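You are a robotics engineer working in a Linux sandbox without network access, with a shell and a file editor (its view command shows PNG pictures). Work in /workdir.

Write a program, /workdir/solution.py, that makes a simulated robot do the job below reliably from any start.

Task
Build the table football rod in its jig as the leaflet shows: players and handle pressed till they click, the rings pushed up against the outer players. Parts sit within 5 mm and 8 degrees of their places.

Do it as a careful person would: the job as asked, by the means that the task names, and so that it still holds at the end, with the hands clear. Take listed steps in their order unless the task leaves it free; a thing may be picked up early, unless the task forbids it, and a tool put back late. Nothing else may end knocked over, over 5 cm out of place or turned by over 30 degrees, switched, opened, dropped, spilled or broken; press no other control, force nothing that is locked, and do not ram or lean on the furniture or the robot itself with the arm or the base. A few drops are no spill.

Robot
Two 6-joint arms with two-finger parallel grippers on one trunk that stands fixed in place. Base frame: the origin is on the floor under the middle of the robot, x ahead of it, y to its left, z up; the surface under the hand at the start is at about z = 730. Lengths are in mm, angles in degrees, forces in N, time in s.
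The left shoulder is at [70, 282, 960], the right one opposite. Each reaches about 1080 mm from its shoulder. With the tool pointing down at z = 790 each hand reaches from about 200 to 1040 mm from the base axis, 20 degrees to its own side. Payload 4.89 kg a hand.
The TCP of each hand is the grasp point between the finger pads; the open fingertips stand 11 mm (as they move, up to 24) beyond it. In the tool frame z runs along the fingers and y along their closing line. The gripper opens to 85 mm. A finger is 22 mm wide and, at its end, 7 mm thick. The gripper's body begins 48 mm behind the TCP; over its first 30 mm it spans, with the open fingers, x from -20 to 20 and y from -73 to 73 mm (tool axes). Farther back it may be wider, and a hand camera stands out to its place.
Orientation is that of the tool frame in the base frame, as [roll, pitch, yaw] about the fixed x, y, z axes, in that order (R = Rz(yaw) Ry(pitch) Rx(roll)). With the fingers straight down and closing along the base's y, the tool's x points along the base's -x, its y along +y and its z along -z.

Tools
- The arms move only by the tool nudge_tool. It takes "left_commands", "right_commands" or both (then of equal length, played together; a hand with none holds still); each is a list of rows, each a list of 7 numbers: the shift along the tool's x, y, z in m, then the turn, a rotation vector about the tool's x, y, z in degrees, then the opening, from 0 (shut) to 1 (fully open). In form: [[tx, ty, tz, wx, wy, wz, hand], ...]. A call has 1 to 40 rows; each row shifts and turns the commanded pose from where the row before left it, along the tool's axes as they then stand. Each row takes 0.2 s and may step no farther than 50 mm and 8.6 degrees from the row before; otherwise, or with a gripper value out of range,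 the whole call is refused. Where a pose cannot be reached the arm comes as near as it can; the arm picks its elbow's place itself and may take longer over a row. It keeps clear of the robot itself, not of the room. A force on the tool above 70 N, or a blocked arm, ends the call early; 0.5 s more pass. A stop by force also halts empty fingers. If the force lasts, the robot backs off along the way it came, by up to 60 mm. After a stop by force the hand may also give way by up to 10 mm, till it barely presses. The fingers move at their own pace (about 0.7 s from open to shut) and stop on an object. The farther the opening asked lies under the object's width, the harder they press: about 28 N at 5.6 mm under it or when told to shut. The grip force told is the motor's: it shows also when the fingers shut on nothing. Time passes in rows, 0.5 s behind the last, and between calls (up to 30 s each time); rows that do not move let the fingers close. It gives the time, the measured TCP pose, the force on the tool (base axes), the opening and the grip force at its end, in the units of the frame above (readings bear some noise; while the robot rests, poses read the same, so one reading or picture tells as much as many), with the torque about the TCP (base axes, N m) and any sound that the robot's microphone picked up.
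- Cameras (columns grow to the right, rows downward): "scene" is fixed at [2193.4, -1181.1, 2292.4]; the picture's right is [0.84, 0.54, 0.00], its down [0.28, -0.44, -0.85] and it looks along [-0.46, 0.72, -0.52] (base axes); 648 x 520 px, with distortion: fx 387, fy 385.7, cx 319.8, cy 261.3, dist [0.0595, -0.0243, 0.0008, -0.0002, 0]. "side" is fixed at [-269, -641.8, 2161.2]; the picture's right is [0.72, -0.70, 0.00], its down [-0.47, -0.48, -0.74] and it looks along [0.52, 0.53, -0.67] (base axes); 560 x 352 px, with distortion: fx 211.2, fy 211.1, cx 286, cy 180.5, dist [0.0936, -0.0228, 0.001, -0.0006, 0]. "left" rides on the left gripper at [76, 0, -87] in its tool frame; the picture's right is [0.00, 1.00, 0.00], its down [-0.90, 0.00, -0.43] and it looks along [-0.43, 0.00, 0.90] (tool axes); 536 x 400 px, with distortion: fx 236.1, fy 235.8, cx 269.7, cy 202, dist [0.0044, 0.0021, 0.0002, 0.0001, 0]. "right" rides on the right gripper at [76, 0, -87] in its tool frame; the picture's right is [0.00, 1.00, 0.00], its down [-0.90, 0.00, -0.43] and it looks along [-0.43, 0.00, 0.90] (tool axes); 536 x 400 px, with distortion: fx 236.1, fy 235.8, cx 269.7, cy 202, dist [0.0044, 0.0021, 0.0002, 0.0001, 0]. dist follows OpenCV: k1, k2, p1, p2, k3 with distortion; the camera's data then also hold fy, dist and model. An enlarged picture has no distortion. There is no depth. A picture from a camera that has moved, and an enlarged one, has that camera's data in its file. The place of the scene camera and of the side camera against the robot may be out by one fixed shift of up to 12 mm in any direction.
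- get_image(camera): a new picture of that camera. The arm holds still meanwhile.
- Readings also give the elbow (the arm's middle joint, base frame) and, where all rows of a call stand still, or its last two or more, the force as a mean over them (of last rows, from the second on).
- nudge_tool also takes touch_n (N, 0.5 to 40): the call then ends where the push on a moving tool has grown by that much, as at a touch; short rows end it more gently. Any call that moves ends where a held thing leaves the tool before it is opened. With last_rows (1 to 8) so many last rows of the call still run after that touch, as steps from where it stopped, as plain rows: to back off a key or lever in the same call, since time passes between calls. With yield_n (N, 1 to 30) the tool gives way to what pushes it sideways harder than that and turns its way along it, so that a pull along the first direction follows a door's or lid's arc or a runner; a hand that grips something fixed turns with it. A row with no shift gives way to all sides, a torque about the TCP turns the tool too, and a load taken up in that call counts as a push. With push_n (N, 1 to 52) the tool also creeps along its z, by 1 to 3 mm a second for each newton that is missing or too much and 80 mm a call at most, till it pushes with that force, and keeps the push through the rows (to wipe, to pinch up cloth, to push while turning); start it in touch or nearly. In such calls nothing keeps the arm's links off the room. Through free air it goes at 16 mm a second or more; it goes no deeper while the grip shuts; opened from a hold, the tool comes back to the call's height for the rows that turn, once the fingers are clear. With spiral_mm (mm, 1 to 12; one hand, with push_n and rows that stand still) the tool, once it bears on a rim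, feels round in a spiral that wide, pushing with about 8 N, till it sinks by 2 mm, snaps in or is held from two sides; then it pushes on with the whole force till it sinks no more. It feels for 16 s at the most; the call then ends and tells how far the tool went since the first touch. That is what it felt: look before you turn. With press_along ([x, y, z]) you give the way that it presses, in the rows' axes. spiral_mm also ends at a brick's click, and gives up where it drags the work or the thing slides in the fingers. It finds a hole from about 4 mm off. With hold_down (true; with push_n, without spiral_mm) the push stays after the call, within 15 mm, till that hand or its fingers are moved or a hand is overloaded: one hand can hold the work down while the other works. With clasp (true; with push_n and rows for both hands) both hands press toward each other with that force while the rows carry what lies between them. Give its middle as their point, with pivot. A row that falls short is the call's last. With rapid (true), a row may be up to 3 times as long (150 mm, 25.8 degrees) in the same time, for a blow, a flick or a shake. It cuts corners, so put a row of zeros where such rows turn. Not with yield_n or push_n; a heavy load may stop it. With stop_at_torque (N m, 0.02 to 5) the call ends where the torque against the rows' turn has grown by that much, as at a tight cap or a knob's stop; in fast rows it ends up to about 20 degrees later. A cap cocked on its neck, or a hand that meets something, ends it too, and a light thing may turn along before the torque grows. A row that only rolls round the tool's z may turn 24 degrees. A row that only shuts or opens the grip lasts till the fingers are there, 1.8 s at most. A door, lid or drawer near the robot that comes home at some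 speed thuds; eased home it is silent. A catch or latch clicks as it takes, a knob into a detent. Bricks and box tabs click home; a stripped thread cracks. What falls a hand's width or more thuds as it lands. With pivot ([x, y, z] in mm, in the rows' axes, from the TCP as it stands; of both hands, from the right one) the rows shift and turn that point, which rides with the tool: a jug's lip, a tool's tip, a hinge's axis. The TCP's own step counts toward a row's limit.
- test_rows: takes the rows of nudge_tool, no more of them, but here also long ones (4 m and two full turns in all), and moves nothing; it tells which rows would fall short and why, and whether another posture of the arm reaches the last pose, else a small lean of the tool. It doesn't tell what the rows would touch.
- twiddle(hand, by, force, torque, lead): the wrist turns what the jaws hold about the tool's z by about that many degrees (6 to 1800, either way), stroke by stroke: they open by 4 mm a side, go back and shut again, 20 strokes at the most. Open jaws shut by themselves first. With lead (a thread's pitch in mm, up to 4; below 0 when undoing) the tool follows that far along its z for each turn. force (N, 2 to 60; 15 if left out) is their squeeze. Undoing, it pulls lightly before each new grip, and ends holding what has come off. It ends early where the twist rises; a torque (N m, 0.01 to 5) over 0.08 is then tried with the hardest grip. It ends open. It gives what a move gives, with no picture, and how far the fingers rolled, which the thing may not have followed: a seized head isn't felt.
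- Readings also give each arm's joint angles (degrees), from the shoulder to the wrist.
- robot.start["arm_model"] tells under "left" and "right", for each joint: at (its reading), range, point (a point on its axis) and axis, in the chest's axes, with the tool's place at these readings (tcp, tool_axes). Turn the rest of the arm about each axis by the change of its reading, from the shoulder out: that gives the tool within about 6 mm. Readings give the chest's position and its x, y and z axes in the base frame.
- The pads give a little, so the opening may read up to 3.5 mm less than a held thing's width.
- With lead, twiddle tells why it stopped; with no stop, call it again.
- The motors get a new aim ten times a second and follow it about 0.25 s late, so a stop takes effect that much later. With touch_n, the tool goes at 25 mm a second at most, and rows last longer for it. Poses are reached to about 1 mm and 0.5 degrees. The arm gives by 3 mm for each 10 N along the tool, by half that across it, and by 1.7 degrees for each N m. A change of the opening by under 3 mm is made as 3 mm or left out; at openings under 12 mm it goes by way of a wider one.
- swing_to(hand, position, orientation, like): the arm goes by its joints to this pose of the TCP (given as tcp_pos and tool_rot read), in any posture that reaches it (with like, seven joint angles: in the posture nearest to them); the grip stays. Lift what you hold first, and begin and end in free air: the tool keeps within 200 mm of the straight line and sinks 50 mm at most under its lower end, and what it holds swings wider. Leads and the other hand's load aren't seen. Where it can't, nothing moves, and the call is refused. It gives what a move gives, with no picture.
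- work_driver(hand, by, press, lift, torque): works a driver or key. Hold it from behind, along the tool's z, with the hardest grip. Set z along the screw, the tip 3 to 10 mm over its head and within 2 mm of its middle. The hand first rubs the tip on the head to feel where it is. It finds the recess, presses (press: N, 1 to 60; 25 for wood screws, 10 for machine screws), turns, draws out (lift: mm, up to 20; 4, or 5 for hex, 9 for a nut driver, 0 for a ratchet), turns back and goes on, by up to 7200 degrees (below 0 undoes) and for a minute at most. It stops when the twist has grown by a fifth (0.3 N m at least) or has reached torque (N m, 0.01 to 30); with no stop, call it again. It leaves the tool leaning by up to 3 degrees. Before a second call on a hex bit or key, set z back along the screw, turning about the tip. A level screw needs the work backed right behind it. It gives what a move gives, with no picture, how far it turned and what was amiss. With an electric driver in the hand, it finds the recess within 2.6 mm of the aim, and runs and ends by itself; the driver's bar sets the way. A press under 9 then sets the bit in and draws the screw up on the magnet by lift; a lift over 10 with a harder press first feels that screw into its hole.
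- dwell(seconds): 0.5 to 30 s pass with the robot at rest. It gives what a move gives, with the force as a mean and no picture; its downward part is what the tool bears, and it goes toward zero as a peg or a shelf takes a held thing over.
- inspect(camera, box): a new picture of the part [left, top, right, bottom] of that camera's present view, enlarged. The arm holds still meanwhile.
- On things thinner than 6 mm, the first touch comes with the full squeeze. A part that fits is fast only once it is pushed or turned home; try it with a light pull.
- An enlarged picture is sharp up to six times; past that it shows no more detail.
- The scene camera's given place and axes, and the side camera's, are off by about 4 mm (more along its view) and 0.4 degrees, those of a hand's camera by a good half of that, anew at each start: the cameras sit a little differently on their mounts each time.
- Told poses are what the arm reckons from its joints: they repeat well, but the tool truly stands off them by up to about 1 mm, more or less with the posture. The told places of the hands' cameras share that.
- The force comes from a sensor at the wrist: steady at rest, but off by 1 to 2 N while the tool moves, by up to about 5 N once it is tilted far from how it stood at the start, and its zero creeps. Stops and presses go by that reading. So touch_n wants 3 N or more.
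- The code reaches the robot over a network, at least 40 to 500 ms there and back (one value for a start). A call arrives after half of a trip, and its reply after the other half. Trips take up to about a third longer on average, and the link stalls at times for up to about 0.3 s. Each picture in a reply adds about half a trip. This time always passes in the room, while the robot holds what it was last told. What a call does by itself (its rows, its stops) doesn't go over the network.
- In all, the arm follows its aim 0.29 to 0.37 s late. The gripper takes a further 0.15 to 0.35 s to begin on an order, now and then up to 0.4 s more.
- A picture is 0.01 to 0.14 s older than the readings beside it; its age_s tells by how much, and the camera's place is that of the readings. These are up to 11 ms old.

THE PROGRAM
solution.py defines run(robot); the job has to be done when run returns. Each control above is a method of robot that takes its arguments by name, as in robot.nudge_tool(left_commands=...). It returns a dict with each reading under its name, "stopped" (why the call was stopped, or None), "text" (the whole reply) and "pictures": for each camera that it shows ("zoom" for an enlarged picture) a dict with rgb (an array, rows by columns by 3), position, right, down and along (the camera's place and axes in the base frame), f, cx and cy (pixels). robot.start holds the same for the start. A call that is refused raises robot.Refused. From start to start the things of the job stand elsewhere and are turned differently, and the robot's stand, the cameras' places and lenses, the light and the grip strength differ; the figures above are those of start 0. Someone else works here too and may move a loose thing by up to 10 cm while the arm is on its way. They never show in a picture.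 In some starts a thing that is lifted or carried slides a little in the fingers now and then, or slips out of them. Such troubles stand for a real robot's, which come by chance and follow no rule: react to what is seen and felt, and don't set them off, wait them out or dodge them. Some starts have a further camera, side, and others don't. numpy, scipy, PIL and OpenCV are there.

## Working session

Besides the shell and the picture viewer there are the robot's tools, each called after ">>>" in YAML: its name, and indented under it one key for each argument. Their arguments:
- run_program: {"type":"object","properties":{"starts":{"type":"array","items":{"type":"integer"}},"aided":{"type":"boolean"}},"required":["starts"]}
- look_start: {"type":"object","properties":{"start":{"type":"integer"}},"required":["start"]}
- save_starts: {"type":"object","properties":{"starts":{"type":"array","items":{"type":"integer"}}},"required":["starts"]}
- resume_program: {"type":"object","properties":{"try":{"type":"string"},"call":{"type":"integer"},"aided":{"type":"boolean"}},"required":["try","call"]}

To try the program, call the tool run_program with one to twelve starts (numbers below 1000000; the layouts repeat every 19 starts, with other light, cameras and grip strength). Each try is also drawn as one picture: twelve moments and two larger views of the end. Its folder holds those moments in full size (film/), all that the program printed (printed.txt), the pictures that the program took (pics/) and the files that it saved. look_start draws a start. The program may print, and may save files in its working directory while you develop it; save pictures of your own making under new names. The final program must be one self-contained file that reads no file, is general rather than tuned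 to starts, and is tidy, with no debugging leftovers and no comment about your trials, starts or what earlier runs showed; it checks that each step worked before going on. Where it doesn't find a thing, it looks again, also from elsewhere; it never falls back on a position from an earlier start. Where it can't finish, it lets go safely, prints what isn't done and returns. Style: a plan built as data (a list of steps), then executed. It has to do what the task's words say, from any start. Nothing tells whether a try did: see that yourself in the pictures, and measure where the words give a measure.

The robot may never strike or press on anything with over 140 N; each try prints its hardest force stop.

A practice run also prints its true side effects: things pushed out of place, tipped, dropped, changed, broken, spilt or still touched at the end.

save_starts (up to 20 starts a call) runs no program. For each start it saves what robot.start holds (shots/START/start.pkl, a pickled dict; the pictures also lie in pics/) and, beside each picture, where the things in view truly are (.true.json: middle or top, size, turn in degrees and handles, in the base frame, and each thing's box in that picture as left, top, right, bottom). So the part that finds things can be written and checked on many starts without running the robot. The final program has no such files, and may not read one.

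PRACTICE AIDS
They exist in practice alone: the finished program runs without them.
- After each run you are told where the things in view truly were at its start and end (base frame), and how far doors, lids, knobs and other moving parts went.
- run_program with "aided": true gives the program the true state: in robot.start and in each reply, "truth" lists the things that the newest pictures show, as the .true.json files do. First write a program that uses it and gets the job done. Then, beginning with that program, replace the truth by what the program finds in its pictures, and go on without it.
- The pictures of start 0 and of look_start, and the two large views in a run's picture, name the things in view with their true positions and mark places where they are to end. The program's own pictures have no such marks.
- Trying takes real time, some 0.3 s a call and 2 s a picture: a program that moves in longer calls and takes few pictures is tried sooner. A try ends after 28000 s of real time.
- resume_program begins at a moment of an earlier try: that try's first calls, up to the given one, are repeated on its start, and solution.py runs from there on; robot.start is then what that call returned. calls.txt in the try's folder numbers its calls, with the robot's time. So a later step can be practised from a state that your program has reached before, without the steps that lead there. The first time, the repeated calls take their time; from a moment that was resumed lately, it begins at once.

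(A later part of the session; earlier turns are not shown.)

View /workdir/v/a.png

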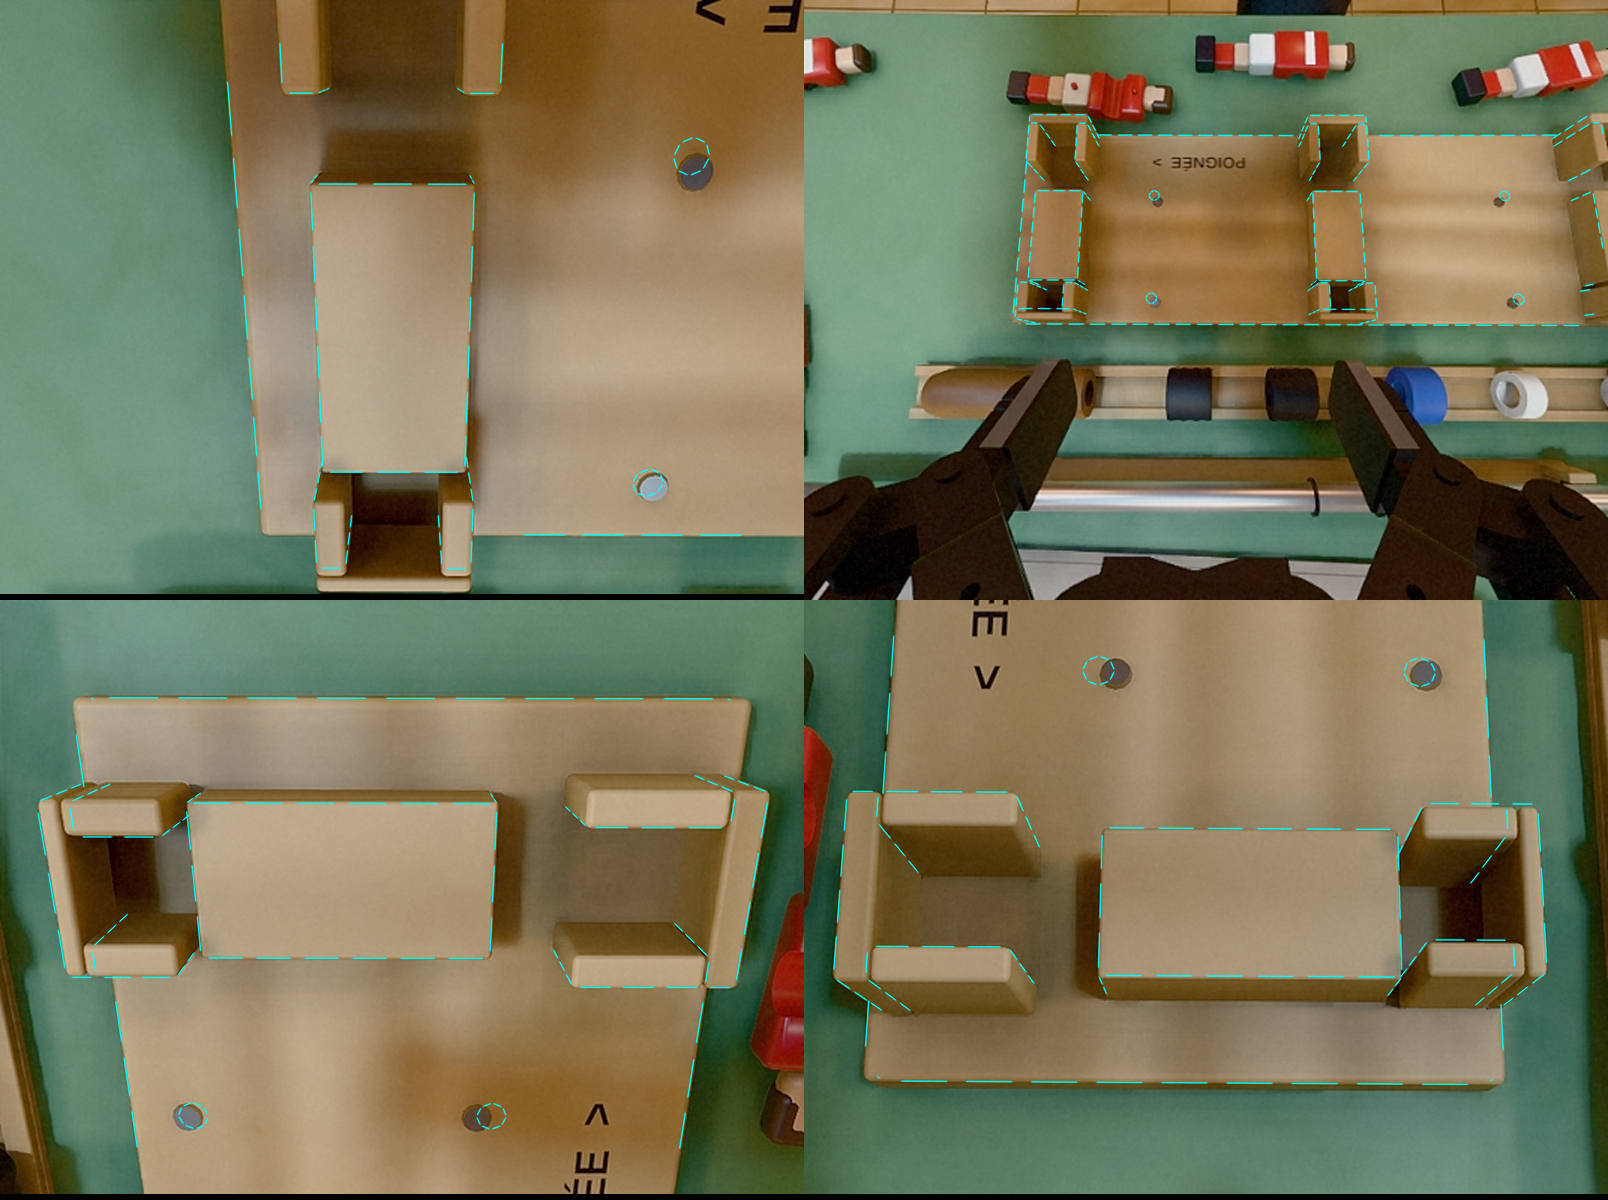

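```bash
cd /workdir; ls; ls runs; cat core.py; cat dimfit.py; cat fitjig.py
```

```text
core.py
dimfit.py
fitjig.py
jigpar.pkl
lib0.py
lib1.py
mont.py
pics
runs
shots
solution.py
stage1.py
start0
v
vis.py
002_start1
003_start1
004_start1
005_start1
006_start1
007_start1
008_start1
009_start1
010_start1
011_start1
012_start1
013_start1
import cv2
import numpy as np
from scipy.spatial.transform import Rotation

# ---------------------------------------------------------------- poses

def frame(shift=(0, 0, 0), turn=(0, 0, 0)):
    """A 4x4 pose from a shift (mm) and a rotation vector (degrees)."""
    pose = np.eye(4)
    pose[:3, :3] = cv2.Rodrigues(np.radians(np.asarray(turn, float)))[0]
    pose[:3, 3] = shift
    return pose


def inverse(pose):
    return np.linalg.inv(pose)


def carry(pose, points):
    return np.asarray(points, float) @ pose[:3, :3].T + pose[:3, 3]


def turn_of(pose):
    return Rotation.from_matrix(pose[:3, :3]).as_rotvec(degrees=True)


def unit(vectors):
    return vectors / np.maximum(np.linalg.norm(vectors, axis=-1, keepdims=True), 1e-9)


def dot(a, b):
    return (a * b).sum(-1)


# ---------------------------------------------------------------- shapes

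class Shape:
    """Short edges (ends, the normals of their two faces, rounding) and the solids that can hide them."""

    def __init__(self):
        self.edge_list, self.solid_list = [], []

    def edge(self, a, b, normals, rounding=0.0, crease=False, piece=8.0, count=None):
        a, b = np.asarray(a, float), np.asarray(b, float)
        count = count or max(1, int(round(np.linalg.norm(b - a) / piece)))
        cuts = np.linspace(a, b, count + 1)
        self.edge_list += [np.r_[p, q, normals[0], normals[1], rounding, crease] for p, q in zip(cuts, cuts[1:])]

    def solid(self, low, high, radius=np.inf):
        self.solid_list.append(np.r_[low, high, radius])
        return self

    def box(self, xs, ys, zs, rounding=0.0, creases=False, piece=8.0, standing=False):
        low, high = np.array([sorted(xs), sorted(ys), sorted(zs)], float).T
        self.solid(low + 0.3 + 0.3 * rounding, high - 0.3 - 0.3 * rounding)
        inner, axes = (low + rounding, high - rounding), np.eye(3)
        for along, i, j in ((0, 1, 2), (1, 0, 2), (2, 0, 1)):
            for si, sj in ((0, 0), (0, 1), (1, 0), (1, 1)):
                if standing and j == 2 and sj == 0:
                    continue
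                a, b = inner[0].copy(), inner[1].copy()
                a[i] = b[i] = inner[si][i]
                a[j] = b[j] = inner[sj][j]
                self.edge(a, b, (axes[i] * (2 * si - 1), axes[j] * (2 * sj - 1)), rounding, creases, piece)
        return self

    def mark(self, corners, piece=8.0):
        """A flat, upward-facing polygon of another colour."""
        for a, b in zip(corners, np.roll(corners, -1, axis=0)):
            self.edge(a, b, ((0, 0, 1), (0, 0, 1)), crease=True, piece=piece)
        return self

    def lathe(self, profile, sides=24, piece=8.0, creases=()):
        """A body turned about y; the profile's (y, radius) points run from low y to high y over the outside."""
        angles = np.arange(sides + 1) * 2 * np.pi / sides
        spokes = np.stack([np.cos(angles), 0 * angles, np.sin(angles)], 1)
        middles = unit(spokes[1:] + spokes[:-1])
        axis, grow = np.array([0.0, 1.0, 0.0]), 2 / (1 + np.cos(np.pi / sides))
        faces = []
        for (y0, r0), (y1, r1) in zip(profile, profile[1:]):
            faces.append(unit(middles * (y1 - y0) - axis * (r1 - r0)))
            if y1 - y0 > 1.5:
                self.solid((-99, y0, -99), (99, y1, 99), min(r0, r1) - 0.4)
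                for k in range(sides):
                    self.edge(axis * y0 + spokes[k] * r0 * grow, axis * y1 + spokes[k] * r1 * grow,
                              (faces[-1][k - 1], faces[-1][k]), piece=piece)
        for n, (y, r) in enumerate(profile[1:-1]):
            for k in range(sides):
                self.edge(axis * y + spokes[k] * r * grow, axis * y + spokes[k + 1] * r * grow,
                          (faces[n][k], faces[n + 1][k]), crease=n + 1 in creases)
        return self

    def done(self):
        self.edges = np.array(self.edge_list).reshape(-1, 14)
        self.solids = np.array(self.solid_list).reshape(-1, 7)
        return self

    def outline(self, eye):
        """The ends of every edge's outline as seen from the eye, and which edges show."""
        a, b, first, second = (self.edges[:, k:k + 3] for k in (0, 3, 6, 9))
        sight = unit(eye - (a + b) / 2)
        facing = np.stack([dot(first, sight), dot(second, sight)])
        shown = (facing.prod(0) < 0) | ((facing.min(0) > 0.1) & (self.edges[:, 13] > 0))
        outward = unit(np.cross(b - a, sight))
        outward *= (np.sign(dot(outward, first + second)) * self.edges[:, 12])[:, None]
        return a + outward, b + outward, shown

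    def hides(self, points, eye):
        start, ray = points[:, None], (eye - points)[:, None] + 1e-9
        low, high = (self.solids[:, :3] - start) / ray, (self.solids[:, 3:6] - start) / ray
        enter = np.maximum(np.minimum(low, high).max(-1), 0)
        leave = np.minimum(np.maximum(low, high).min(-1), 1)
        flat_start, flat_ray = start[..., ::2], ray[..., ::2]
        nearest = np.clip(-dot(flat_start, flat_ray) / dot(flat_ray, flat_ray), enter, leave)
        off_axis = np.linalg.norm(flat_start + nearest[..., None] * flat_ray, axis=-1)
        return ((enter < leave) & (off_axis < self.solids[:, 6])).any(1)


def fingertip(opening):
    """How far the fingertips stand beyond the TCP."""
    return float(np.interp(opening, [0, 25, 35, 51, 70, 85], [24.1, 24.0, 23.5, 21.0, 16.5, 11.3]))


def gripper_shape(opening):
    shape, tip, half = Shape(), fingertip(opening), opening / 2
    for side in (-1, 1):
        for x, ys, zs in ((12.5, (half - 0.7, half + 10), (tip - 40, tip + 1)),
                          (13, (half, half + 17), (tip - 45, tip - 10)),
                          (17, (half + 2, half + 36), (-60, tip - 30)),
                          (22, (half * 0.3 + 5, 80), (-60, tip - 44))):
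            ys = sorted(side * y for y in ys)
            shape.solid((-x, ys[0], zs[0]), (x, ys[1], zs[1]))
    return shape.solid((-38, -75, -130), (38, 75, -45)).done()


# ---------------------------------------------------------------- pictures

class Picture:
    """One picture of a hand camera; `blind` is the gripper's shape and pose."""

    def __init__(self, data, mount_error, blind=None):
        self.rgb = np.ascontiguousarray(data["rgb"])
        self.told = np.eye(4)
        axes = np.column_stack([data["right"], data["down"], data["along"]])
        self.told[:3, :3], self.told[:3, 3] = Rotation.from_matrix(axes).as_matrix(), data["position"]
        self.pose = self.told @ mount_error
        self.focal = np.array([data["f"], data.get("fy", data["f"])], float)
        self.centre = np.array([data["cx"], data["cy"]], float)
        self.dist = data.get("dist", np.zeros(5))
        self.blind = [blind] if blind else []
        self.tone = cv2.GaussianBlur(np.log(self.rgb.astype(np.float32) + 25), (0, 0), 0.7)

    def project(self, points, pose=None):
        pose = self.pose if pose is None else pose
        local = (np.asarray(points, float) - pose[:3, 3]) @ pose[:3, :3]
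        x, y = np.moveaxis(local[..., :2] / np.maximum(local[..., 2:], 1), -1, 0)
        k1, k2, p1, p2, k3 = self.dist
        r2 = np.minimum(x * x + y * y, 4)
        scale = 1 + r2 * (k1 + r2 * (k2 + r2 * k3))
        bent = np.stack([x * scale + 2 * p1 * x * y + p2 * (r2 + 2 * x * x),
                         y * scale + 2 * p2 * x * y + p1 * (r2 + 2 * y * y)], -1)
        return self.centre + self.focal * bent

    def inside(self, pixels, margin=2):
        return ((pixels > margin) & (pixels < np.array(self.rgb.shape[1::-1]) - 1 - margin)).all(-1)

    def hidden(self, points, bodies):
        hidden = np.zeros(len(points), bool)
        for shape, pose in list(bodies) + self.blind:
            back = inverse(pose)
            hidden |= shape.hides(carry(back, points), carry(back, self.pose[:3, 3]))
        return hidden

    def sample(self, image, pixels):
        flat = pixels.reshape(-1, pixels.shape[-2], 2).astype(np.float32)
        values = cv2.remap(image, flat, None, cv2.INTER_LINEAR, borderMode=cv2.BORDER_REPLICATE)
        return values.reshape(*pixels.shape[:-1], -1)

    def visible_edges(self, shape, pose, bodies):
        a, b, shown = shape.outline(carry(inverse(pose), self.pose[:3, 3]))
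        index = np.flatnonzero(shown)
        ends = carry(pose, np.stack([a[index], b[index]]))
        pixels = self.project(ends)
        keep = self.inside(pixels).all(0) & (np.linalg.norm(pixels[1] - pixels[0], axis=1) > 1)
        index, ends = index[keep], ends[:, keep]
        bodies = [(shape, pose), *bodies]
        keep = ~(self.hidden(ends[0] * 0.8 + ends[1] * 0.2, bodies) | self.hidden(ends[0] * 0.2 + ends[1] * 0.8, bodies))
        return a[index[keep]], b[index[keep]], index[keep]

    def search_edges(self, a, b, reach):
        """For each stretch a-b (base frame): the best step in colour within `reach` mm across it."""
        pa, pb = self.project(a), self.project(b)
        normal = unit(pb - pa)[:, ::-1] * [1, -1]
        per_mm = self.focal[0] / np.maximum(((a + b) / 2 - self.pose[:3, 3]) @ self.pose[:3, 2], 30)
        span = np.maximum(reach * per_mm, 1.5)
        steps = np.linspace(-1, 1, 41) * (span[:, None] + 1.5)
        line = pa[:, None] + np.linspace(0.1, 0.9, 7)[:, None] * (pb - pa)[:, None]
        grid = line[:, :, None] + steps[:, None, :, None] * normal[:, None, None]
        width = np.maximum(0.7, 0.22 * per_mm)[:, None, None, None] * normal[:, None, None]
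        step = np.linalg.norm((self.sample(self.tone, grid + width) - self.sample(self.tone, grid - width)).mean(1), axis=-1)
        peak = (step[:, 1:-1] >= step[:, :-2]) & (step[:, 1:-1] > step[:, 2:])
        score = peak * np.sqrt(step[:, 1:-1]) * np.exp(-0.7 * (steps[:, 1:-1] / span[:, None]) ** 2)
        best, rows = score.argmax(1) + 1, np.arange(len(a))
        before, top, after = step[rows, best - 1], step[rows, best], step[rows, best + 1]
        offset = steps[rows, best] + (steps[:, 1] - steps[:, 0]) * 0.5 * (before - after) / np.minimum(before - 2 * top + after, -1e-9)
        weight = (score.max(1) > 0) * top ** 2 / (top ** 2 + 0.08 ** 2)
        return (pa + pb) / 2 + offset[:, None] * normal, normal / per_mm[:, None], weight
from core import *
import vis, glob
def getpic(path,err=np.eye(4),opening=85):
    d=vis.load(path); p=Picture(d,err)
    mount=np.eye(4); mount[:3,:3]=Rotation.from_matrix(np.array([[0,1,0],[-.9028,0,-.4301],[-.4301,0,.9028]]).T).as_matrix(); mount[:3,3]=[75.5,0,-87.1]
    p.blind=[(gripper_shape(opening),p.told@inverse(mount))]
    return p
def draw(p,bodies,scale=2,found=None):
    im=cv2.resize((255*(p.rgb/255.)**.7).astype(np.uint8),None,fx=scale,fy=scale,interpolation=cv2.INTER_CUBIC)
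    for k,(s,T) in enumerate(bodies):
        a,b,_=p.visible_edges(s,T,bodies[:k]+bodies[k+1:])
        for u,v in zip(p.project(carry(T,a*.85+b*.15)),p.project(carry(T,a*.15+b*.85))):
            f=lambda q: tuple(int(round(c*16)) for c in ((q+.5)*scale-.5))
            cv2.line(im,f(u),f(v),(0,255,255),1,cv2.LINE_AA,4)
    return im
def dimfit(pics,build,par,free,reaches=(3,2,1.2,.8,.6),sig=None,soft=.15):
    """build(par)->(shape,pose,camerr); par: dict; free: names"""
    par=dict(par); par0=dict(par)
    for reach in reaches:
        s,T,E=build(par); obs=[]
        for p in pics:
            p.pose=p.told@E
            a,b,idx=p.visible_edges(s,T,[])
            if len(idx)==0: continue
            obs.append((p,idx,*p.search_edges(carry(T,a),carry(T,b),reach)))
        n0=len(s.edges)
        def res(par):
            s,T,E=build(par); out=[]
            assert len(s.edges)==n0
            for p,idx,found,nrm,w in obs:
                cam=p.told@E
                a,b,_=s.outline(carry(inverse(T),cam[:3,3]))
                out.append(dot((p.project(carry(T,a[idx]),cam)+p.project(carry(T,b[idx]),cam))/2-found,nrm))
            return np.concatenate(out)
        w=np.concatenate([o[4] for o in obs]); r0=res(par)
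        Jm=np.stack([(res({**par,k:par[k]+1e-4})-r0)/1e-4 for k in free],1)
        x=np.zeros(len(free)); pr=np.array([1/(sig or {}).get(k,3.)**2 for k in free]); d0=np.array([par[k]-par0[k] for k in free])
        for it in range(15):
            r=r0+Jm@x; c=max(soft,reach*.4*.8**it); ww=w/(1+(r/c)**2)/.3**2
            H=Jm.T@(Jm*ww[:,None])+np.diag(pr); x=np.linalg.solve(H,-Jm.T@(ww*r0)-pr*d0)
        for k,v in zip(free,x): par[k]+=v
    sd=np.sqrt(np.diag(np.linalg.inv(H)))
    print('n',len(r),'median |r|',np.median(np.abs(r)).round(3),' '.join(f'{k}={par[k]:.2f}({e:.2f})' for k,e in zip(free,sd)))
    i=0;o=[]
    for ob in obs: n=len(ob[1]); o.append(np.median(np.abs(r[i:i+n])).round(2)); i+=n
    print('  per view',[float(v) for v in o])
    for p in pics: p.pose=p.told@build(par)[2]
    return par
def cam(p): return frame([p['c0'],p['c1'],p['c2']],[p['c3'],p['c4'],p['c5']])
def pos(p): return frame([p['x'],p['y'],p['z']],[p.get('rx',0),p.get('ry',0),p['rz']])
from dimfit import *
import pickle
P='runs/013_start1/pics/'
names='006_zoom 010_right 015_zoom 020_right 025_zoom 029_right 034_zoom 039_right 044_zoom 048_right 053_zoom 058_right 063_zoom 068_right'.split()
pics=[getpic(P+n+'.png') for n in names]
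def build(p):
    s=Shape()
    s.box((p['b0'],p['b1']),(p['by0'],p['by1']),(0,p['bz']),p['br'],piece=15.3)
    for y in (-p['pitch'],0,p['pitch']):
        s.box((p['p0'],p['p1']),(y-p['pw'],y+p['pw']),(p['bz'],p['pz']),0,True,standing=True,piece=10.1)
        for e,a,hw in ((-p['end'],p['f1'],p['fw']),(p['end'],p['h0'],p['hw'])):
            sg=np.sign(e)
            s.box((e,e+sg*p['et']),(y-hw-p['wt'],y+hw+p['wt']),(p['bz']-3,p['wz']),p['wr'],standing=True,piece=10.7)
            for sd in (-1,1): s.box((e,a),(y+sd*hw,y+sd*(hw+p['wt'])),(p['bz']-3,p['wz']),p['wr'],standing=True,piece=10.7)
    an=np.arange(8)*np.pi/4
    for sx in (p['s0'],p['s1']):
        for sy in (-p['sy'],p['sy']): s.mark(np.stack([sx+p['sr']*np.cos(an),sy+p['sr']*np.sin(an),0*an+p['sz']],1))
    return s.done(),pos(p),cam(p)
par=dict(x=455.7,y=-40,z=730,rz=0,c0=0,c1=0,c2=0,c3=0,c4=0,c5=0,b0=-76,b1=70,by0=-227,by1=227,bz=12,br=1.5,pitch=190,p0=-21,p1=43,pw=16.5,pz=31,end=65,f1=-37,fw=13,h0=46,hw=10.7,et=4,wt=7.5,wz=40,wr=1,s0=-23,s1=53,sy=127,sr=3.8,sz=13)
c=['c%d'%i for i in range(6)]
sig=dict(c3=.3,c4=.3,c5=.3)
par=dimfit(pics,build,par,['x','y','z','rz']+c,(4,3,2),sig)
par=dimfit(pics,build,par,[k for k in par if k not in('bz',)],(2,1.5,1,.7,.5),sig)
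pickle.dump(par,open('jigpar.pkl','wb'))
s,T,E=build(par)
vis.save('v/a.png',[draw(pics[i],[(s,T)],1.5) for i in (0,3,4,10)],2)
```

```bash
cd /workdir; cat lib1.py; cat stage1.py; cat solution.py; cat vis.py; cat mont.py
```

```text
import numpy as np, json, pickle
from scipy.spatial.transform import Rotation as Rot
def RM(rpy): return Rot.from_euler('xyz', rpy, degrees=True).as_matrix()
DOWN=RM([180,0,180])
def rot(ax,deg): return Rot.from_rotvec(np.radians(deg)*np.array({'x':[1,0,0],'y':[0,1,0],'z':[0,0,1]}[ax],float)).as_matrix()
def ori(yaw,tilt=0): return rot('z',yaw)@rot('y',tilt)@DOWN
class A:
    def __init__(s,robot,h):
        s.r=robot; s.h=h; s.last=robot.start; s.g=robot.start[h+'_grip_width']/85 if robot.start[h+'_grasp_force']<5 else 0
        s.g=min(s.g,1)
        s.p,s.R=s.pose()
        s.yaw=np.degrees(np.arctan2(-s.R[1,0],-s.R[0,0])); s.tilt=0
    def pose(s): return np.array(s.last[s.h+'_tcp_pos'],float), RM(s.last[s.h+'_tool_rot'])
    def call(s,rows,tag='',**k):
        s.last=s.r.nudge_tool(**{s.h+'_commands':[[float(v) for v in r] for r in rows]},**k)
        l=s.last;h=s.h
        extra=[t for t in l['text'].split('\n') if not t.startswith(('left','right','chest','head pan','clock'))]
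        extra=[t for t in extra if tag or 'changed by as much' not in t]
        if tag or extra: print(tag,h[0],'t',l['clock'],'at',l[h+'_tcp_pos'],l[h+'_tool_rot'],'F',l[h+'_wrist_force'],'M',l[h+'_moment'],'w',l[h+'_grip_width'],l[h+'_grasp_force'],' | '.join(extra)[:260].replace('the force on the tool changed by as much as was asked; the commanded pose now lies on the row\'s line, as far along as the tool got','touch'))
    def go(s,p=None,yaw=None,tilt=None,w=None,step=40,tag='',rest=0,**k):
        p=s.p if p is None else np.array(p,float)
        yaw=s.yaw if yaw is None else yaw; tilt=s.tilt if tilt is None else tilt
        if w is not None: s.g=w/85
        n=int(max(1,np.ceil(np.linalg.norm(p-s.p)/step),np.ceil(np.hypot(yaw-s.yaw,tilt-s.tilt)/7.5)))
        rows=[];R0=s.R
        for i in range(1,n+1):
            R1=ori(s.yaw+(yaw-s.yaw)*i/n,s.tilt+(tilt-s.tilt)*i/n)
            rows.append([*(R0.T@(p-s.p)/n/1000),*Rot.from_matrix(R0.T@R1).as_rotvec(degrees=True),s.g]); R0=R1
        rows+=[[0,0,0,0,0,0,s.g]]*rest
        for i in range(0,len(rows),40):
            s.call(rows[i:i+40],tag,**k)
            if s.last['stopped']: break
        m,Rm=s.pose()
        if s.last['stopped'] and np.linalg.norm(p-s.p)>0:
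            d=(p-s.p)/np.linalg.norm(p-s.p); s.p=s.p+d*((m-s.p)@d)
        elif 'push_n' in k or 'yield_n' in k: s.p=m
        else:
            s.p=p
            if not k and np.linalg.norm(m-p)>2 and np.linalg.norm(s.last[s.h+'_wrist_force'])<3: print('resync',m-p); s.p=m
        s.R=R0; s.yaw=yaw; s.tilt=tilt
        return s.last
    def by(s,d,**k): return s.go(s.p+np.array(d,float),**k)
    def grip(s,w,tag=''): return s.go(w=w,tag=tag)
    def pic(s): return s.r.get_image(camera=s.h)
    def zoom(s,pt,half):
        p,R=s.pose(); d=R.T@(np.array(pt)-p)-[76,0,-87]
        z=d@[-.43,0,.903]; u=269.7+236*d[1]/z; v=202+236*(d@[-.903,0,-.43])/z
        return s.r.inspect(camera=s.h,box=[int(max(0,u-half)),int(max(0,v-half*.75)),int(min(536,u+half)),int(min(400,v+half*.75))])
    def truth(s,name):
        for t in s.last['truth']:
            if name in t['name']: print('   truth',t['name'],t['centre'],t['yaw'],t['tilt'],t['foot_top_z'])
def wrap(a): return (a+180)%360-180
def settle(a,p,n=3):
    p=np.array(p,float)
    a.go(p)
    for i in range(n):
        e=p-a.pose()[0]
        if np.abs(e[:2]).max()<0.3 and abs(e[2])<.5: break
        a.by(e*0.8)
RING=[(0,0)]+[(r*np.cos(t),r*np.sin(t)) for r,n in ((1.1,6),(2.2,10)) for t in np.arange(n)*2*np.pi/n]
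def seat(a,p,n=5,offs=RING,tol=1.8):
    for o in offs:
        q=np.array(p,float)+[*o,0]
        settle(a,q+[0,0,7])
        a.by([0,0,-12],step=2,touch_n=n)
        d=a.pose()[0]-p; print('  seat',np.round(o,1),np.round(d,1))
        if d[2]<tol: return True
        a.by([0,0,4])
    return False
def stage1(robot,L,Rr):
    T=robot.start['truth']
    rod=[t for t in T if t['name']=='football rod'][0]['centre']
    J=np.array([rod[0]-175.3,rod[1]+40])
    def shell(a,t,ny,front,tilt=0):
        hd=wrap(t['yaw']+90); u=np.array([np.cos(np.radians(hd)),np.sin(np.radians(hd))])
        off=ori(0,tilt)@[0,0,-24]; low=11*abs(np.sin(np.radians(tilt)))
        g=np.array(t['centre'][:2])+(-12.5+off[0])*u
        z0=731.5+off[2]+low
        a.go([*g,830],hd,tilt,w=46)
        a.go([*g,z0],step=10,touch_n=8)
        a.grip(0)
        a.by([0,0,70],step=20)
        a.go([J[0]-12.5+off[0],ny,825],0)
        z=z0+31+(14 if front else 0)
        seat(a,[J[0]-12.5+off[0],ny,z])
        a.grip(40)
        a.by([0,0,50],step=20)
        if front:
            a.go([J[0]+13,ny,830],0,0,w=0); a.go(rest=3)
            a.by([0,0,-30],step=2,touch_n=5,tag='touch')
            for i in range(4):
                a.by([0,0,-3],step=1,rest=2,tag='press')
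            a.by([0,0,50],step=20)
            a.grip(40)
        a.zoom([J[0],ny,775],100)
    B=sorted([t for t in T if 'back' in t['name']],key=lambda t:-t['centre'][1])
    F=sorted([t for t in T if 'front' in t['name']],key=lambda t:-t['centre'][1])
    shell(L,B[0],J[1]+190,0); L.go([450,400,950],0)
    shell(Rr,B[1],J[1],0); shell(Rr,B[2],J[1]-190,0)
    a=Rr
    a.truth('back')
    a.go([rod[0],rod[1]-12,850],90,w=36)
    a.go([rod[0],rod[1]-12,772],step=10,touch_n=8)
    a.grip(0); a.by([0,0,60],step=10,rest=2)
    a.go([J[0]+20,rod[1]-12,832],step=20)
    a.go([J[0]+20,rod[1]-12,805],step=10)
    seat(a,[J[0]+20,rod[1]-12,789],6,[(0,d) for d in (0,1,-1,2,-2)])
    a.grip(36); a.by([0,0,50]); a.zoom([J[0]+20,J[1],775],70)
    a.truth('rod')
    shell(Rr,F[1],J[1],1); shell(Rr,F[2],J[1]-190,1,-20); Rr.go([450,-450,950],0)
    shell(L,F[0],J[1]+190,1); L.go([450,400,950],0)
import numpy as np, json, pickle
from scipy.spatial.transform import Rotation as Rot
def RM(rpy): return Rot.from_euler('xyz', rpy, degrees=True).as_matrix()
DOWN=RM([180,0,180])
def rot(ax,deg): return Rot.from_rotvec(np.radians(deg)*np.array({'x':[1,0,0],'y':[0,1,0],'z':[0,0,1]}[ax],float)).as_matrix()
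def ori(yaw,tilt=0): return rot('z',yaw)@rot('y',tilt)@DOWN
class A:
    def __init__(s,robot,h):
        s.r=robot; s.h=h; s.last=robot.start; s.g=robot.start[h+'_grip_width']/85 if robot.start[h+'_grasp_force']<5 else 0
        s.g=min(s.g,1)
        s.p,s.R=s.pose()
        s.yaw=np.degrees(np.arctan2(-s.R[1,0],-s.R[0,0])); s.tilt=0
    def pose(s): return np.array(s.last[s.h+'_tcp_pos'],float), RM(s.last[s.h+'_tool_rot'])
    def call(s,rows,tag='',**k):
        s.last=s.r.nudge_tool(**{s.h+'_commands':[[float(v) for v in r] for r in rows]},**k)
        l=s.last;h=s.h
        extra=[t for t in l['text'].split('\n') if not t.startswith(('left','right','chest','head pan','clock'))]
        extra=[t for t in extra if tag or 'changed by as much' not in t]
        if tag or extra: print(tag,h[0],'t',l['clock'],'at',l[h+'_tcp_pos'],l[h+'_tool_rot'],'F',l[h+'_wrist_force'],'M',l[h+'_moment'],'w',l[h+'_grip_width'],l[h+'_grasp_force'],' | '.join(extra)[:260].replace('the force on the tool changed by as much as was asked; the commanded pose now lies on the row\'s line, as far along as the tool got','touch'))
    def go(s,p=None,yaw=None,tilt=None,w=None,step=40,tag='',rest=0,**k):
        p=s.p if p is None else np.array(p,float)
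        yaw=s.yaw if yaw is None else yaw; tilt=s.tilt if tilt is None else tilt
        if w is not None: s.g=w/85
        n=int(max(1,np.ceil(np.linalg.norm(p-s.p)/step),np.ceil(np.hypot(yaw-s.yaw,tilt-s.tilt)/7.5)))
        rows=[];R0=s.R
        for i in range(1,n+1):
            R1=ori(s.yaw+(yaw-s.yaw)*i/n,s.tilt+(tilt-s.tilt)*i/n)
            rows.append([*(R0.T@(p-s.p)/n/1000),*Rot.from_matrix(R0.T@R1).as_rotvec(degrees=True),s.g]); R0=R1
        rows+=[[0,0,0,0,0,0,s.g]]*rest
        for i in range(0,len(rows),40):
            s.call(rows[i:i+40],tag,**k)
            if s.last['stopped']: break
        m,Rm=s.pose()
        if s.last['stopped'] and np.linalg.norm(p-s.p)>0:
            d=(p-s.p)/np.linalg.norm(p-s.p); s.p=s.p+d*((m-s.p)@d)
        elif 'push_n' in k or 'yield_n' in k: s.p=m
        else:
            s.p=p
            if not k and np.linalg.norm(m-p)>2 and np.linalg.norm(s.last[s.h+'_wrist_force'])<3: print('resync',m-p); s.p=m
        s.R=R0; s.yaw=yaw; s.tilt=tilt
        return s.last
    def by(s,d,**k): return s.go(s.p+np.array(d,float),**k)
    def grip(s,w,tag=''): return s.go(w=w,tag=tag)
    def pic(s): return s.r.get_image(camera=s.h)
    def zoom(s,pt,half):
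        p,R=s.pose(); d=R.T@(np.array(pt)-p)-[76,0,-87]
        z=d@[-.43,0,.903]; u=269.7+236*d[1]/z; v=202+236*(d@[-.903,0,-.43])/z
        return s.r.inspect(camera=s.h,box=[int(max(0,u-half)),int(max(0,v-half*.75)),int(min(536,u+half)),int(min(400,v+half*.75))])
    def truth(s,name):
        for t in s.last['truth']:
            if name in t['name']: print('   truth',t['name'],t['centre'],t['yaw'],t['tilt'],t['foot_top_z'])
def wrap(a): return (a+180)%360-180
def settle(a,p,n=3):
    p=np.array(p,float)
    a.go(p)
    for i in range(n):
        e=p-a.pose()[0]
        if np.abs(e[:2]).max()<0.3 and abs(e[2])<.5: break
        a.by(e*0.8)
RING=[(0,0)]+[(r*np.cos(t),r*np.sin(t)) for r,n in ((1.1,6),(2.2,10)) for t in np.arange(n)*2*np.pi/n]
def seat(a,p,n=5,offs=RING,tol=1.8):
    for o in offs:
        q=np.array(p,float)+[*o,0]
        settle(a,q+[0,0,7])
        a.by([0,0,-12],step=2,touch_n=n)
        d=a.pose()[0]-p; print('  seat',np.round(o,1),np.round(d,1))
        if d[2]<tol: return True
        a.by([0,0,4])
    return False
def run(robot):
    a=A(robot,'right')
    def look(pt,yaw,tilt,dist,half,lift=True):
        R=ori(yaw,tilt)
        # target on a ray 12 degrees above the camera axis (away from the fingers)
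        d=rot('y',12)@np.array([-.43,0,.903])
        p=np.array(pt)-R@(np.array([76,0,-87])+dist*d)
        a.go([*a.p[:2],max(a.p[2],870)]); a.go([*p[:2],max(p[2],870)],yaw,tilt); a.go(p,touch_n=10)
        if half: a.zoom(pt,half)
        else: a.pic()
    a.go([450,-230,950],0)
    for yaw,tilt in ((0,0),(0,35),(90,0),(90,35),(-90,0),(-90,35),(170,20)):
        look([456,-230 ,765],yaw,tilt,190,105)
        look([456,-130 ,750],yaw,tilt,260,0)
    for pt in ([344,-220,740],[307,-75,740]):
        for yaw,tilt in ((0,0),(90,0),(-90,0),(90,35),(45,-10)):
            look(pt,yaw,tilt,170,95)
    for yaw,tilt in ((0,20),(90,10),(-90,10)):
        look([631,-41,758],yaw,tilt,170,60)
    look([631,-370,758],90,0,170,50); look([631,-370,758],0,20,170,50)
    for y in (74,5,-74):
        look([572,y,750],0,25,170,50); look([572,y,750],90,-10,170,50)
    look([572,-255,750],0,30,170,90); look([572,-225,750],-90,-10,170,70)
import numpy as np, json, cv2
from PIL import Image
def load(path):
    c=json.load(open(path.replace('.png','.json')))
    c={k:(np.array(v,float) if isinstance(v,list) else v) for k,v in c.items()}
    c['rgb']=np.array(Image.open(path).convert('RGB'))
    return c
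def proj(c,P):
    d=np.asarray(P,float)-c['position']
    z=d@c['along']; x=d@c['right']/z; y=d@c['down']/z
    if 'dist' in c:
        k1,k2,p1,p2,k3=c['dist']; r2=x*x+y*y; k=1+k1*r2+k2*r2*r2+k3*r2**3
        x,y=x*k+2*p1*x*y+p2*(r2+2*x*x), y*k+p1*(r2+2*y*y)+2*p2*x*y
    return np.stack([c['cx']+c['f']*x,c['cy']+c.get('fy',c['f'])*y],-1)
def ortho(c,o,a,b,ar,br,res,grid=10):
    """plane through o with axes a (image right), b (image up)"""
    A=np.arange(ar[0],ar[1],res); Bv=np.arange(br[1],br[0],-res)
    P=np.array(o,float)+A[None,:,None]*np.array(a,float)+Bv[:,None,None]*np.array(b,float)
    uv=proj(c,P).astype(np.float32)
    im=cv2.remap(c['rgb'],uv[...,0],uv[...,1],cv2.INTER_CUBIC)
    im=(255*(im/255.)**0.7).astype(np.uint8)
    if grid:
        ov=im.copy()
        for x in np.arange(np.ceil(ar[0]/grid)*grid,ar[1],grid):
            u=int(round((x-ar[0])/res)); cv2.line(ov,(u,0),(u,im.shape[0]),(0,255,255),1); 
        for y in np.arange(np.ceil(br[0]/grid)*grid,br[1],grid):
            v=int(round((br[1]-y)/res)); cv2.line(ov,(0,v),(im.shape[1],v),(0,255,255),1)
        im=cv2.addWeighted(im,.75,ov,.25,0)
        for x in np.arange(np.ceil(ar[0]/grid)*grid,ar[1],grid):
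            u=int(round((x-ar[0])/res)); cv2.putText(im,str(int(x)),(u+1,10),0,.33,(255,255,0),1)
        for y in np.arange(np.ceil(br[0]/grid)*grid,br[1],grid):
            v=int(round((br[1]-y)/res)); cv2.putText(im,str(int(y)),(0,v-1),0,.33,(255,255,0),1)
    return im
def save(p,ims,cols=1):
    h=max(i.shape[0] for i in ims); w=max(i.shape[1] for i in ims)
    W=np.zeros((h*((len(ims)+cols-1)//cols),w*cols,3),np.uint8)
    for k,i in enumerate(ims):
        if i.ndim==2: i=np.stack([i]*3,-1)
        W[k//cols*h:k//cols*h+i.shape[0],k%cols*w:k%cols*w+i.shape[1]]=i
    Image.fromarray(W).save(p)
import sys
from PIL import Image
out,cols,rotf=sys.argv[1],int(sys.argv[2]),int(sys.argv[3]); fs=sys.argv[4:]
ims=[Image.open(f).convert('RGB') for f in fs]
w=max(i.width for i in ims);h=max(i.height for i in ims)
W=Image.new('RGB',(w*cols,h*((len(ims)+cols-1)//cols)))
for k,i in enumerate(ims): W.paste(i.rotate(180) if rotf else i,(k%cols*w,k//cols*h))
W.save(out)
```

```bash
cd /workdir; python3 mont.py v/m.png 2 0 start0/pics/000_left.png start0/pics/000_right.png shots/1/pics/000_left.png shots/1/pics/000_right.png; ls runs/013_start1/pics | head -100; cat shots/1/pics/000_scene.true.json | head -c 5000
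```

```text
000_left.json
000_left.png
000_right.json
000_right.png
000_scene.json
000_scene.png
000_side.json
000_side.png
006_zoom.json
006_zoom.png
010_right.json
010_right.png
015_zoom.json
015_zoom.png
020_right.json
020_right.png
025_zoom.json
025_zoom.png
029_right.json
029_right.png
034_zoom.json
034_zoom.png
039_right.json
039_right.png
044_zoom.json
044_zoom.png
048_right.json
048_right.png
053_zoom.json
053_zoom.png
058_right.json
058_right.png
063_zoom.json
063_zoom.png
068_right.json
068_right.png
073_zoom.json
073_zoom.png
078_zoom.json
078_zoom.png
083_zoom.json
083_zoom.png
088_zoom.json
088_zoom.png
093_zoom.json
093_zoom.png
098_zoom.json
098_zoom.png
103_zoom.json
103_zoom.png
109_zoom.json
109_zoom.png
114_zoom.json
114_zoom.png
118_zoom.json
118_zoom.png
123_zoom.json
123_zoom.png
128_zoom.json
128_zoom.png
133_zoom.json
133_zoom.png
138_zoom.json
138_zoom.png
142_zoom.json
142_zoom.png
147_zoom.json
147_zoom.png
152_zoom.json
152_zoom.png
156_zoom.json
156_zoom.png
161_zoom.json
161_zoom.png
166_zoom.json
166_zoom.png
170_zoom.json
170_zoom.png
175_zoom.json
175_zoom.png
179_zoom.json
179_zoom.png
{"time_s": 0.0, "things": [{"name": "player back shell", "centre": [395.0, 318.0, 739.0], "size": [34.0, 128.0, 18.0], "yaw": -118.0, "tilt": 0, "foot_top_z": [730.0, 748.0], "box": [181, 266, 213, 304]}, {"name": "player back shell", "centre": [344.0, -220.0, 739.0], "size": [34.0, 128.0, 18.0], "yaw": -4.0, "tilt": 0, "foot_top_z": [730.0, 748.0], "box": [355, 276, 397, 288]}, {"name": "player back shell", "centre": [558.0, -427.0, 739.0], "size": [34.0, 128.0, 18.0], "yaw": 103.0, "tilt": 0, "foot_top_z": [730.0, 748.0], "box": [408, 208, 432, 236]}, {"name": "football rod", "centre": [631.0, -80.0, 758.0], "size": [21.0, 21.0, 600.0], "yaw": 0.0, "tilt":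 90, "foot_top_z": [747.0, 769.0], "box": [233, 201, 403, 221]}, {"name": "spacer", "centre": [572.0, 74.0, 749.0], "size": [30.0, 30.0, 12.0], "yaw": 0.0, "tilt": 90, "foot_top_z": [733.0, 764.0], "box": [275, 226, 279, 234]}, {"name": "buffer", "centre": [572.0, -74.0, 751.0], "size": [34.0, 34.0, 28.0], "yaw": 91.0, "tilt": 90, "foot_top_z": [734.0, 768.0], "box": [316, 221, 325, 231]}, {"name": "spacer", "centre": [572.0, 149.0, 749.0], "size": [30.0, 30.0, 12.0], "yaw": 0.0, "tilt": 90, "foot_top_z": [733.0, 764.0], "box": [252, 227, 258, 236]}, {"name": "buffer", "centre": [572.0, -139.0, 751.0], "size": [34.0, 34.0, 28.0], "yaw": -90.0, "tilt": 90, "foot_top_z": [734.0, 768.0], "box": [334, 219, 343, 229]}, {"name": "bearing", "centre": [572.0, 5.0, 753.0], "size": [36.0, 36.0, 20.0], "yaw": 180.0, "tilt": 90, "foot_top_z": [735.0, 771.0], "box": [293, 222, 301, 232]}, {"name": "player front shell", "centre": [325.0, 133.0, 737.0], "size": [34.0, 128.0, 14.0], "yaw": 11.0, "tilt": 0, "foot_top_z": [730.0, 744.0], "box": [237, 289, 282, 309]}, {"name": "player front shell", "centre": [307.0, -75.0, 737.0], "size": [34.0, 128.0, 14.0], "yaw": -1.0, "tilt": 0, "foot_top_z": [730.0, 744.0], "box": [308, 291, 352, 304]}, {"name": "player front shell", "centre": [323.0, -465.0, 737.0], "size": [34.0, 128.0, 14.0], "yaw": 11.0, "tilt": 0, "foot_top_z": [730.0, 744.0], "box": [435, 271, 477, 289]}, {"name": "rod handle", "centre": [572.0, -255.0, 750.0], "size": [32.0, 32.0, 100.0], "yaw": -2.0, "tilt": 90, "foot_top_z": [734.0, 766.0], "box": [356, 216, 386, 227]}, {"name": "leaflet", "centre": [770.0, -185.0, 863.0], "size": [420.0, 193.0, 265.0], "yaw": -92.0, "tilt": 0, "foot_top_z": [730.0, 995.0], "box": [279, 107, 412, 208]}]}
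```

View /workdir/v/m.png

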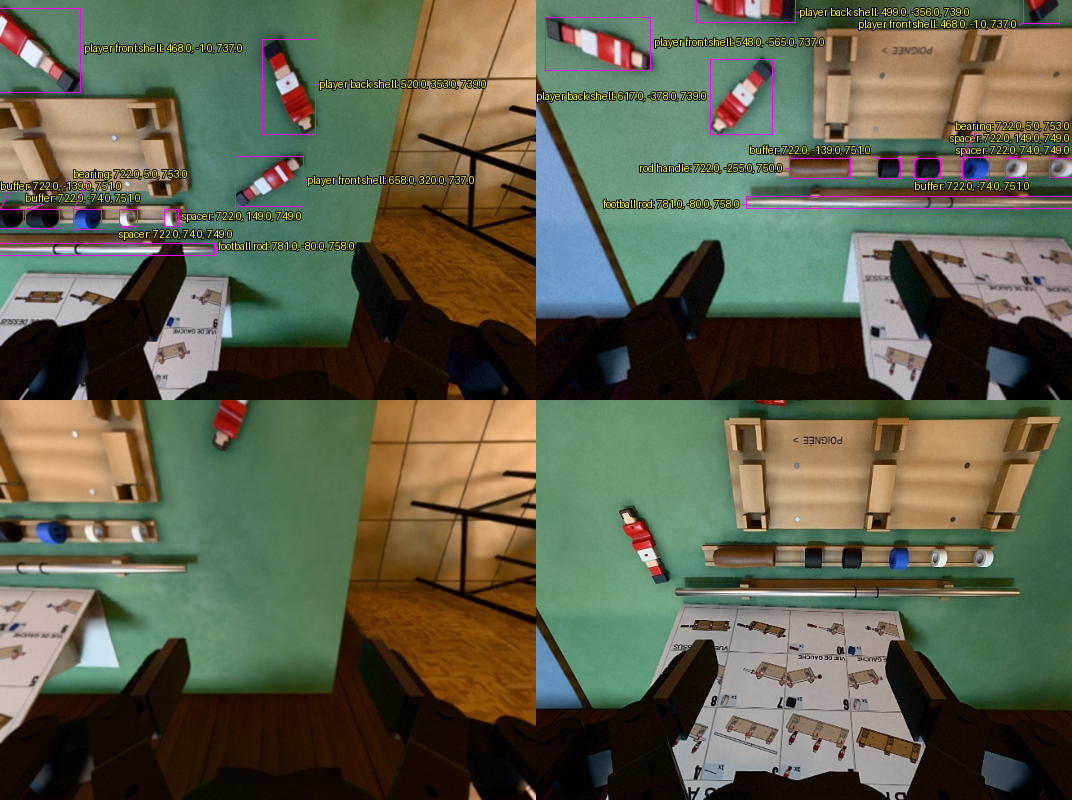

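```bash
cd /workdir; P=runs/013_start1/pics; python3 mont.py v/m.png 3 0 $P/006_zoom.png $P/015_zoom.png $P/025_zoom.png $P/034_zoom.png $P/044_zoom.png $P/063_zoom.png $P/010_right.png $P/020_right.png $P/039_right.png
```

```text
(no output)
```

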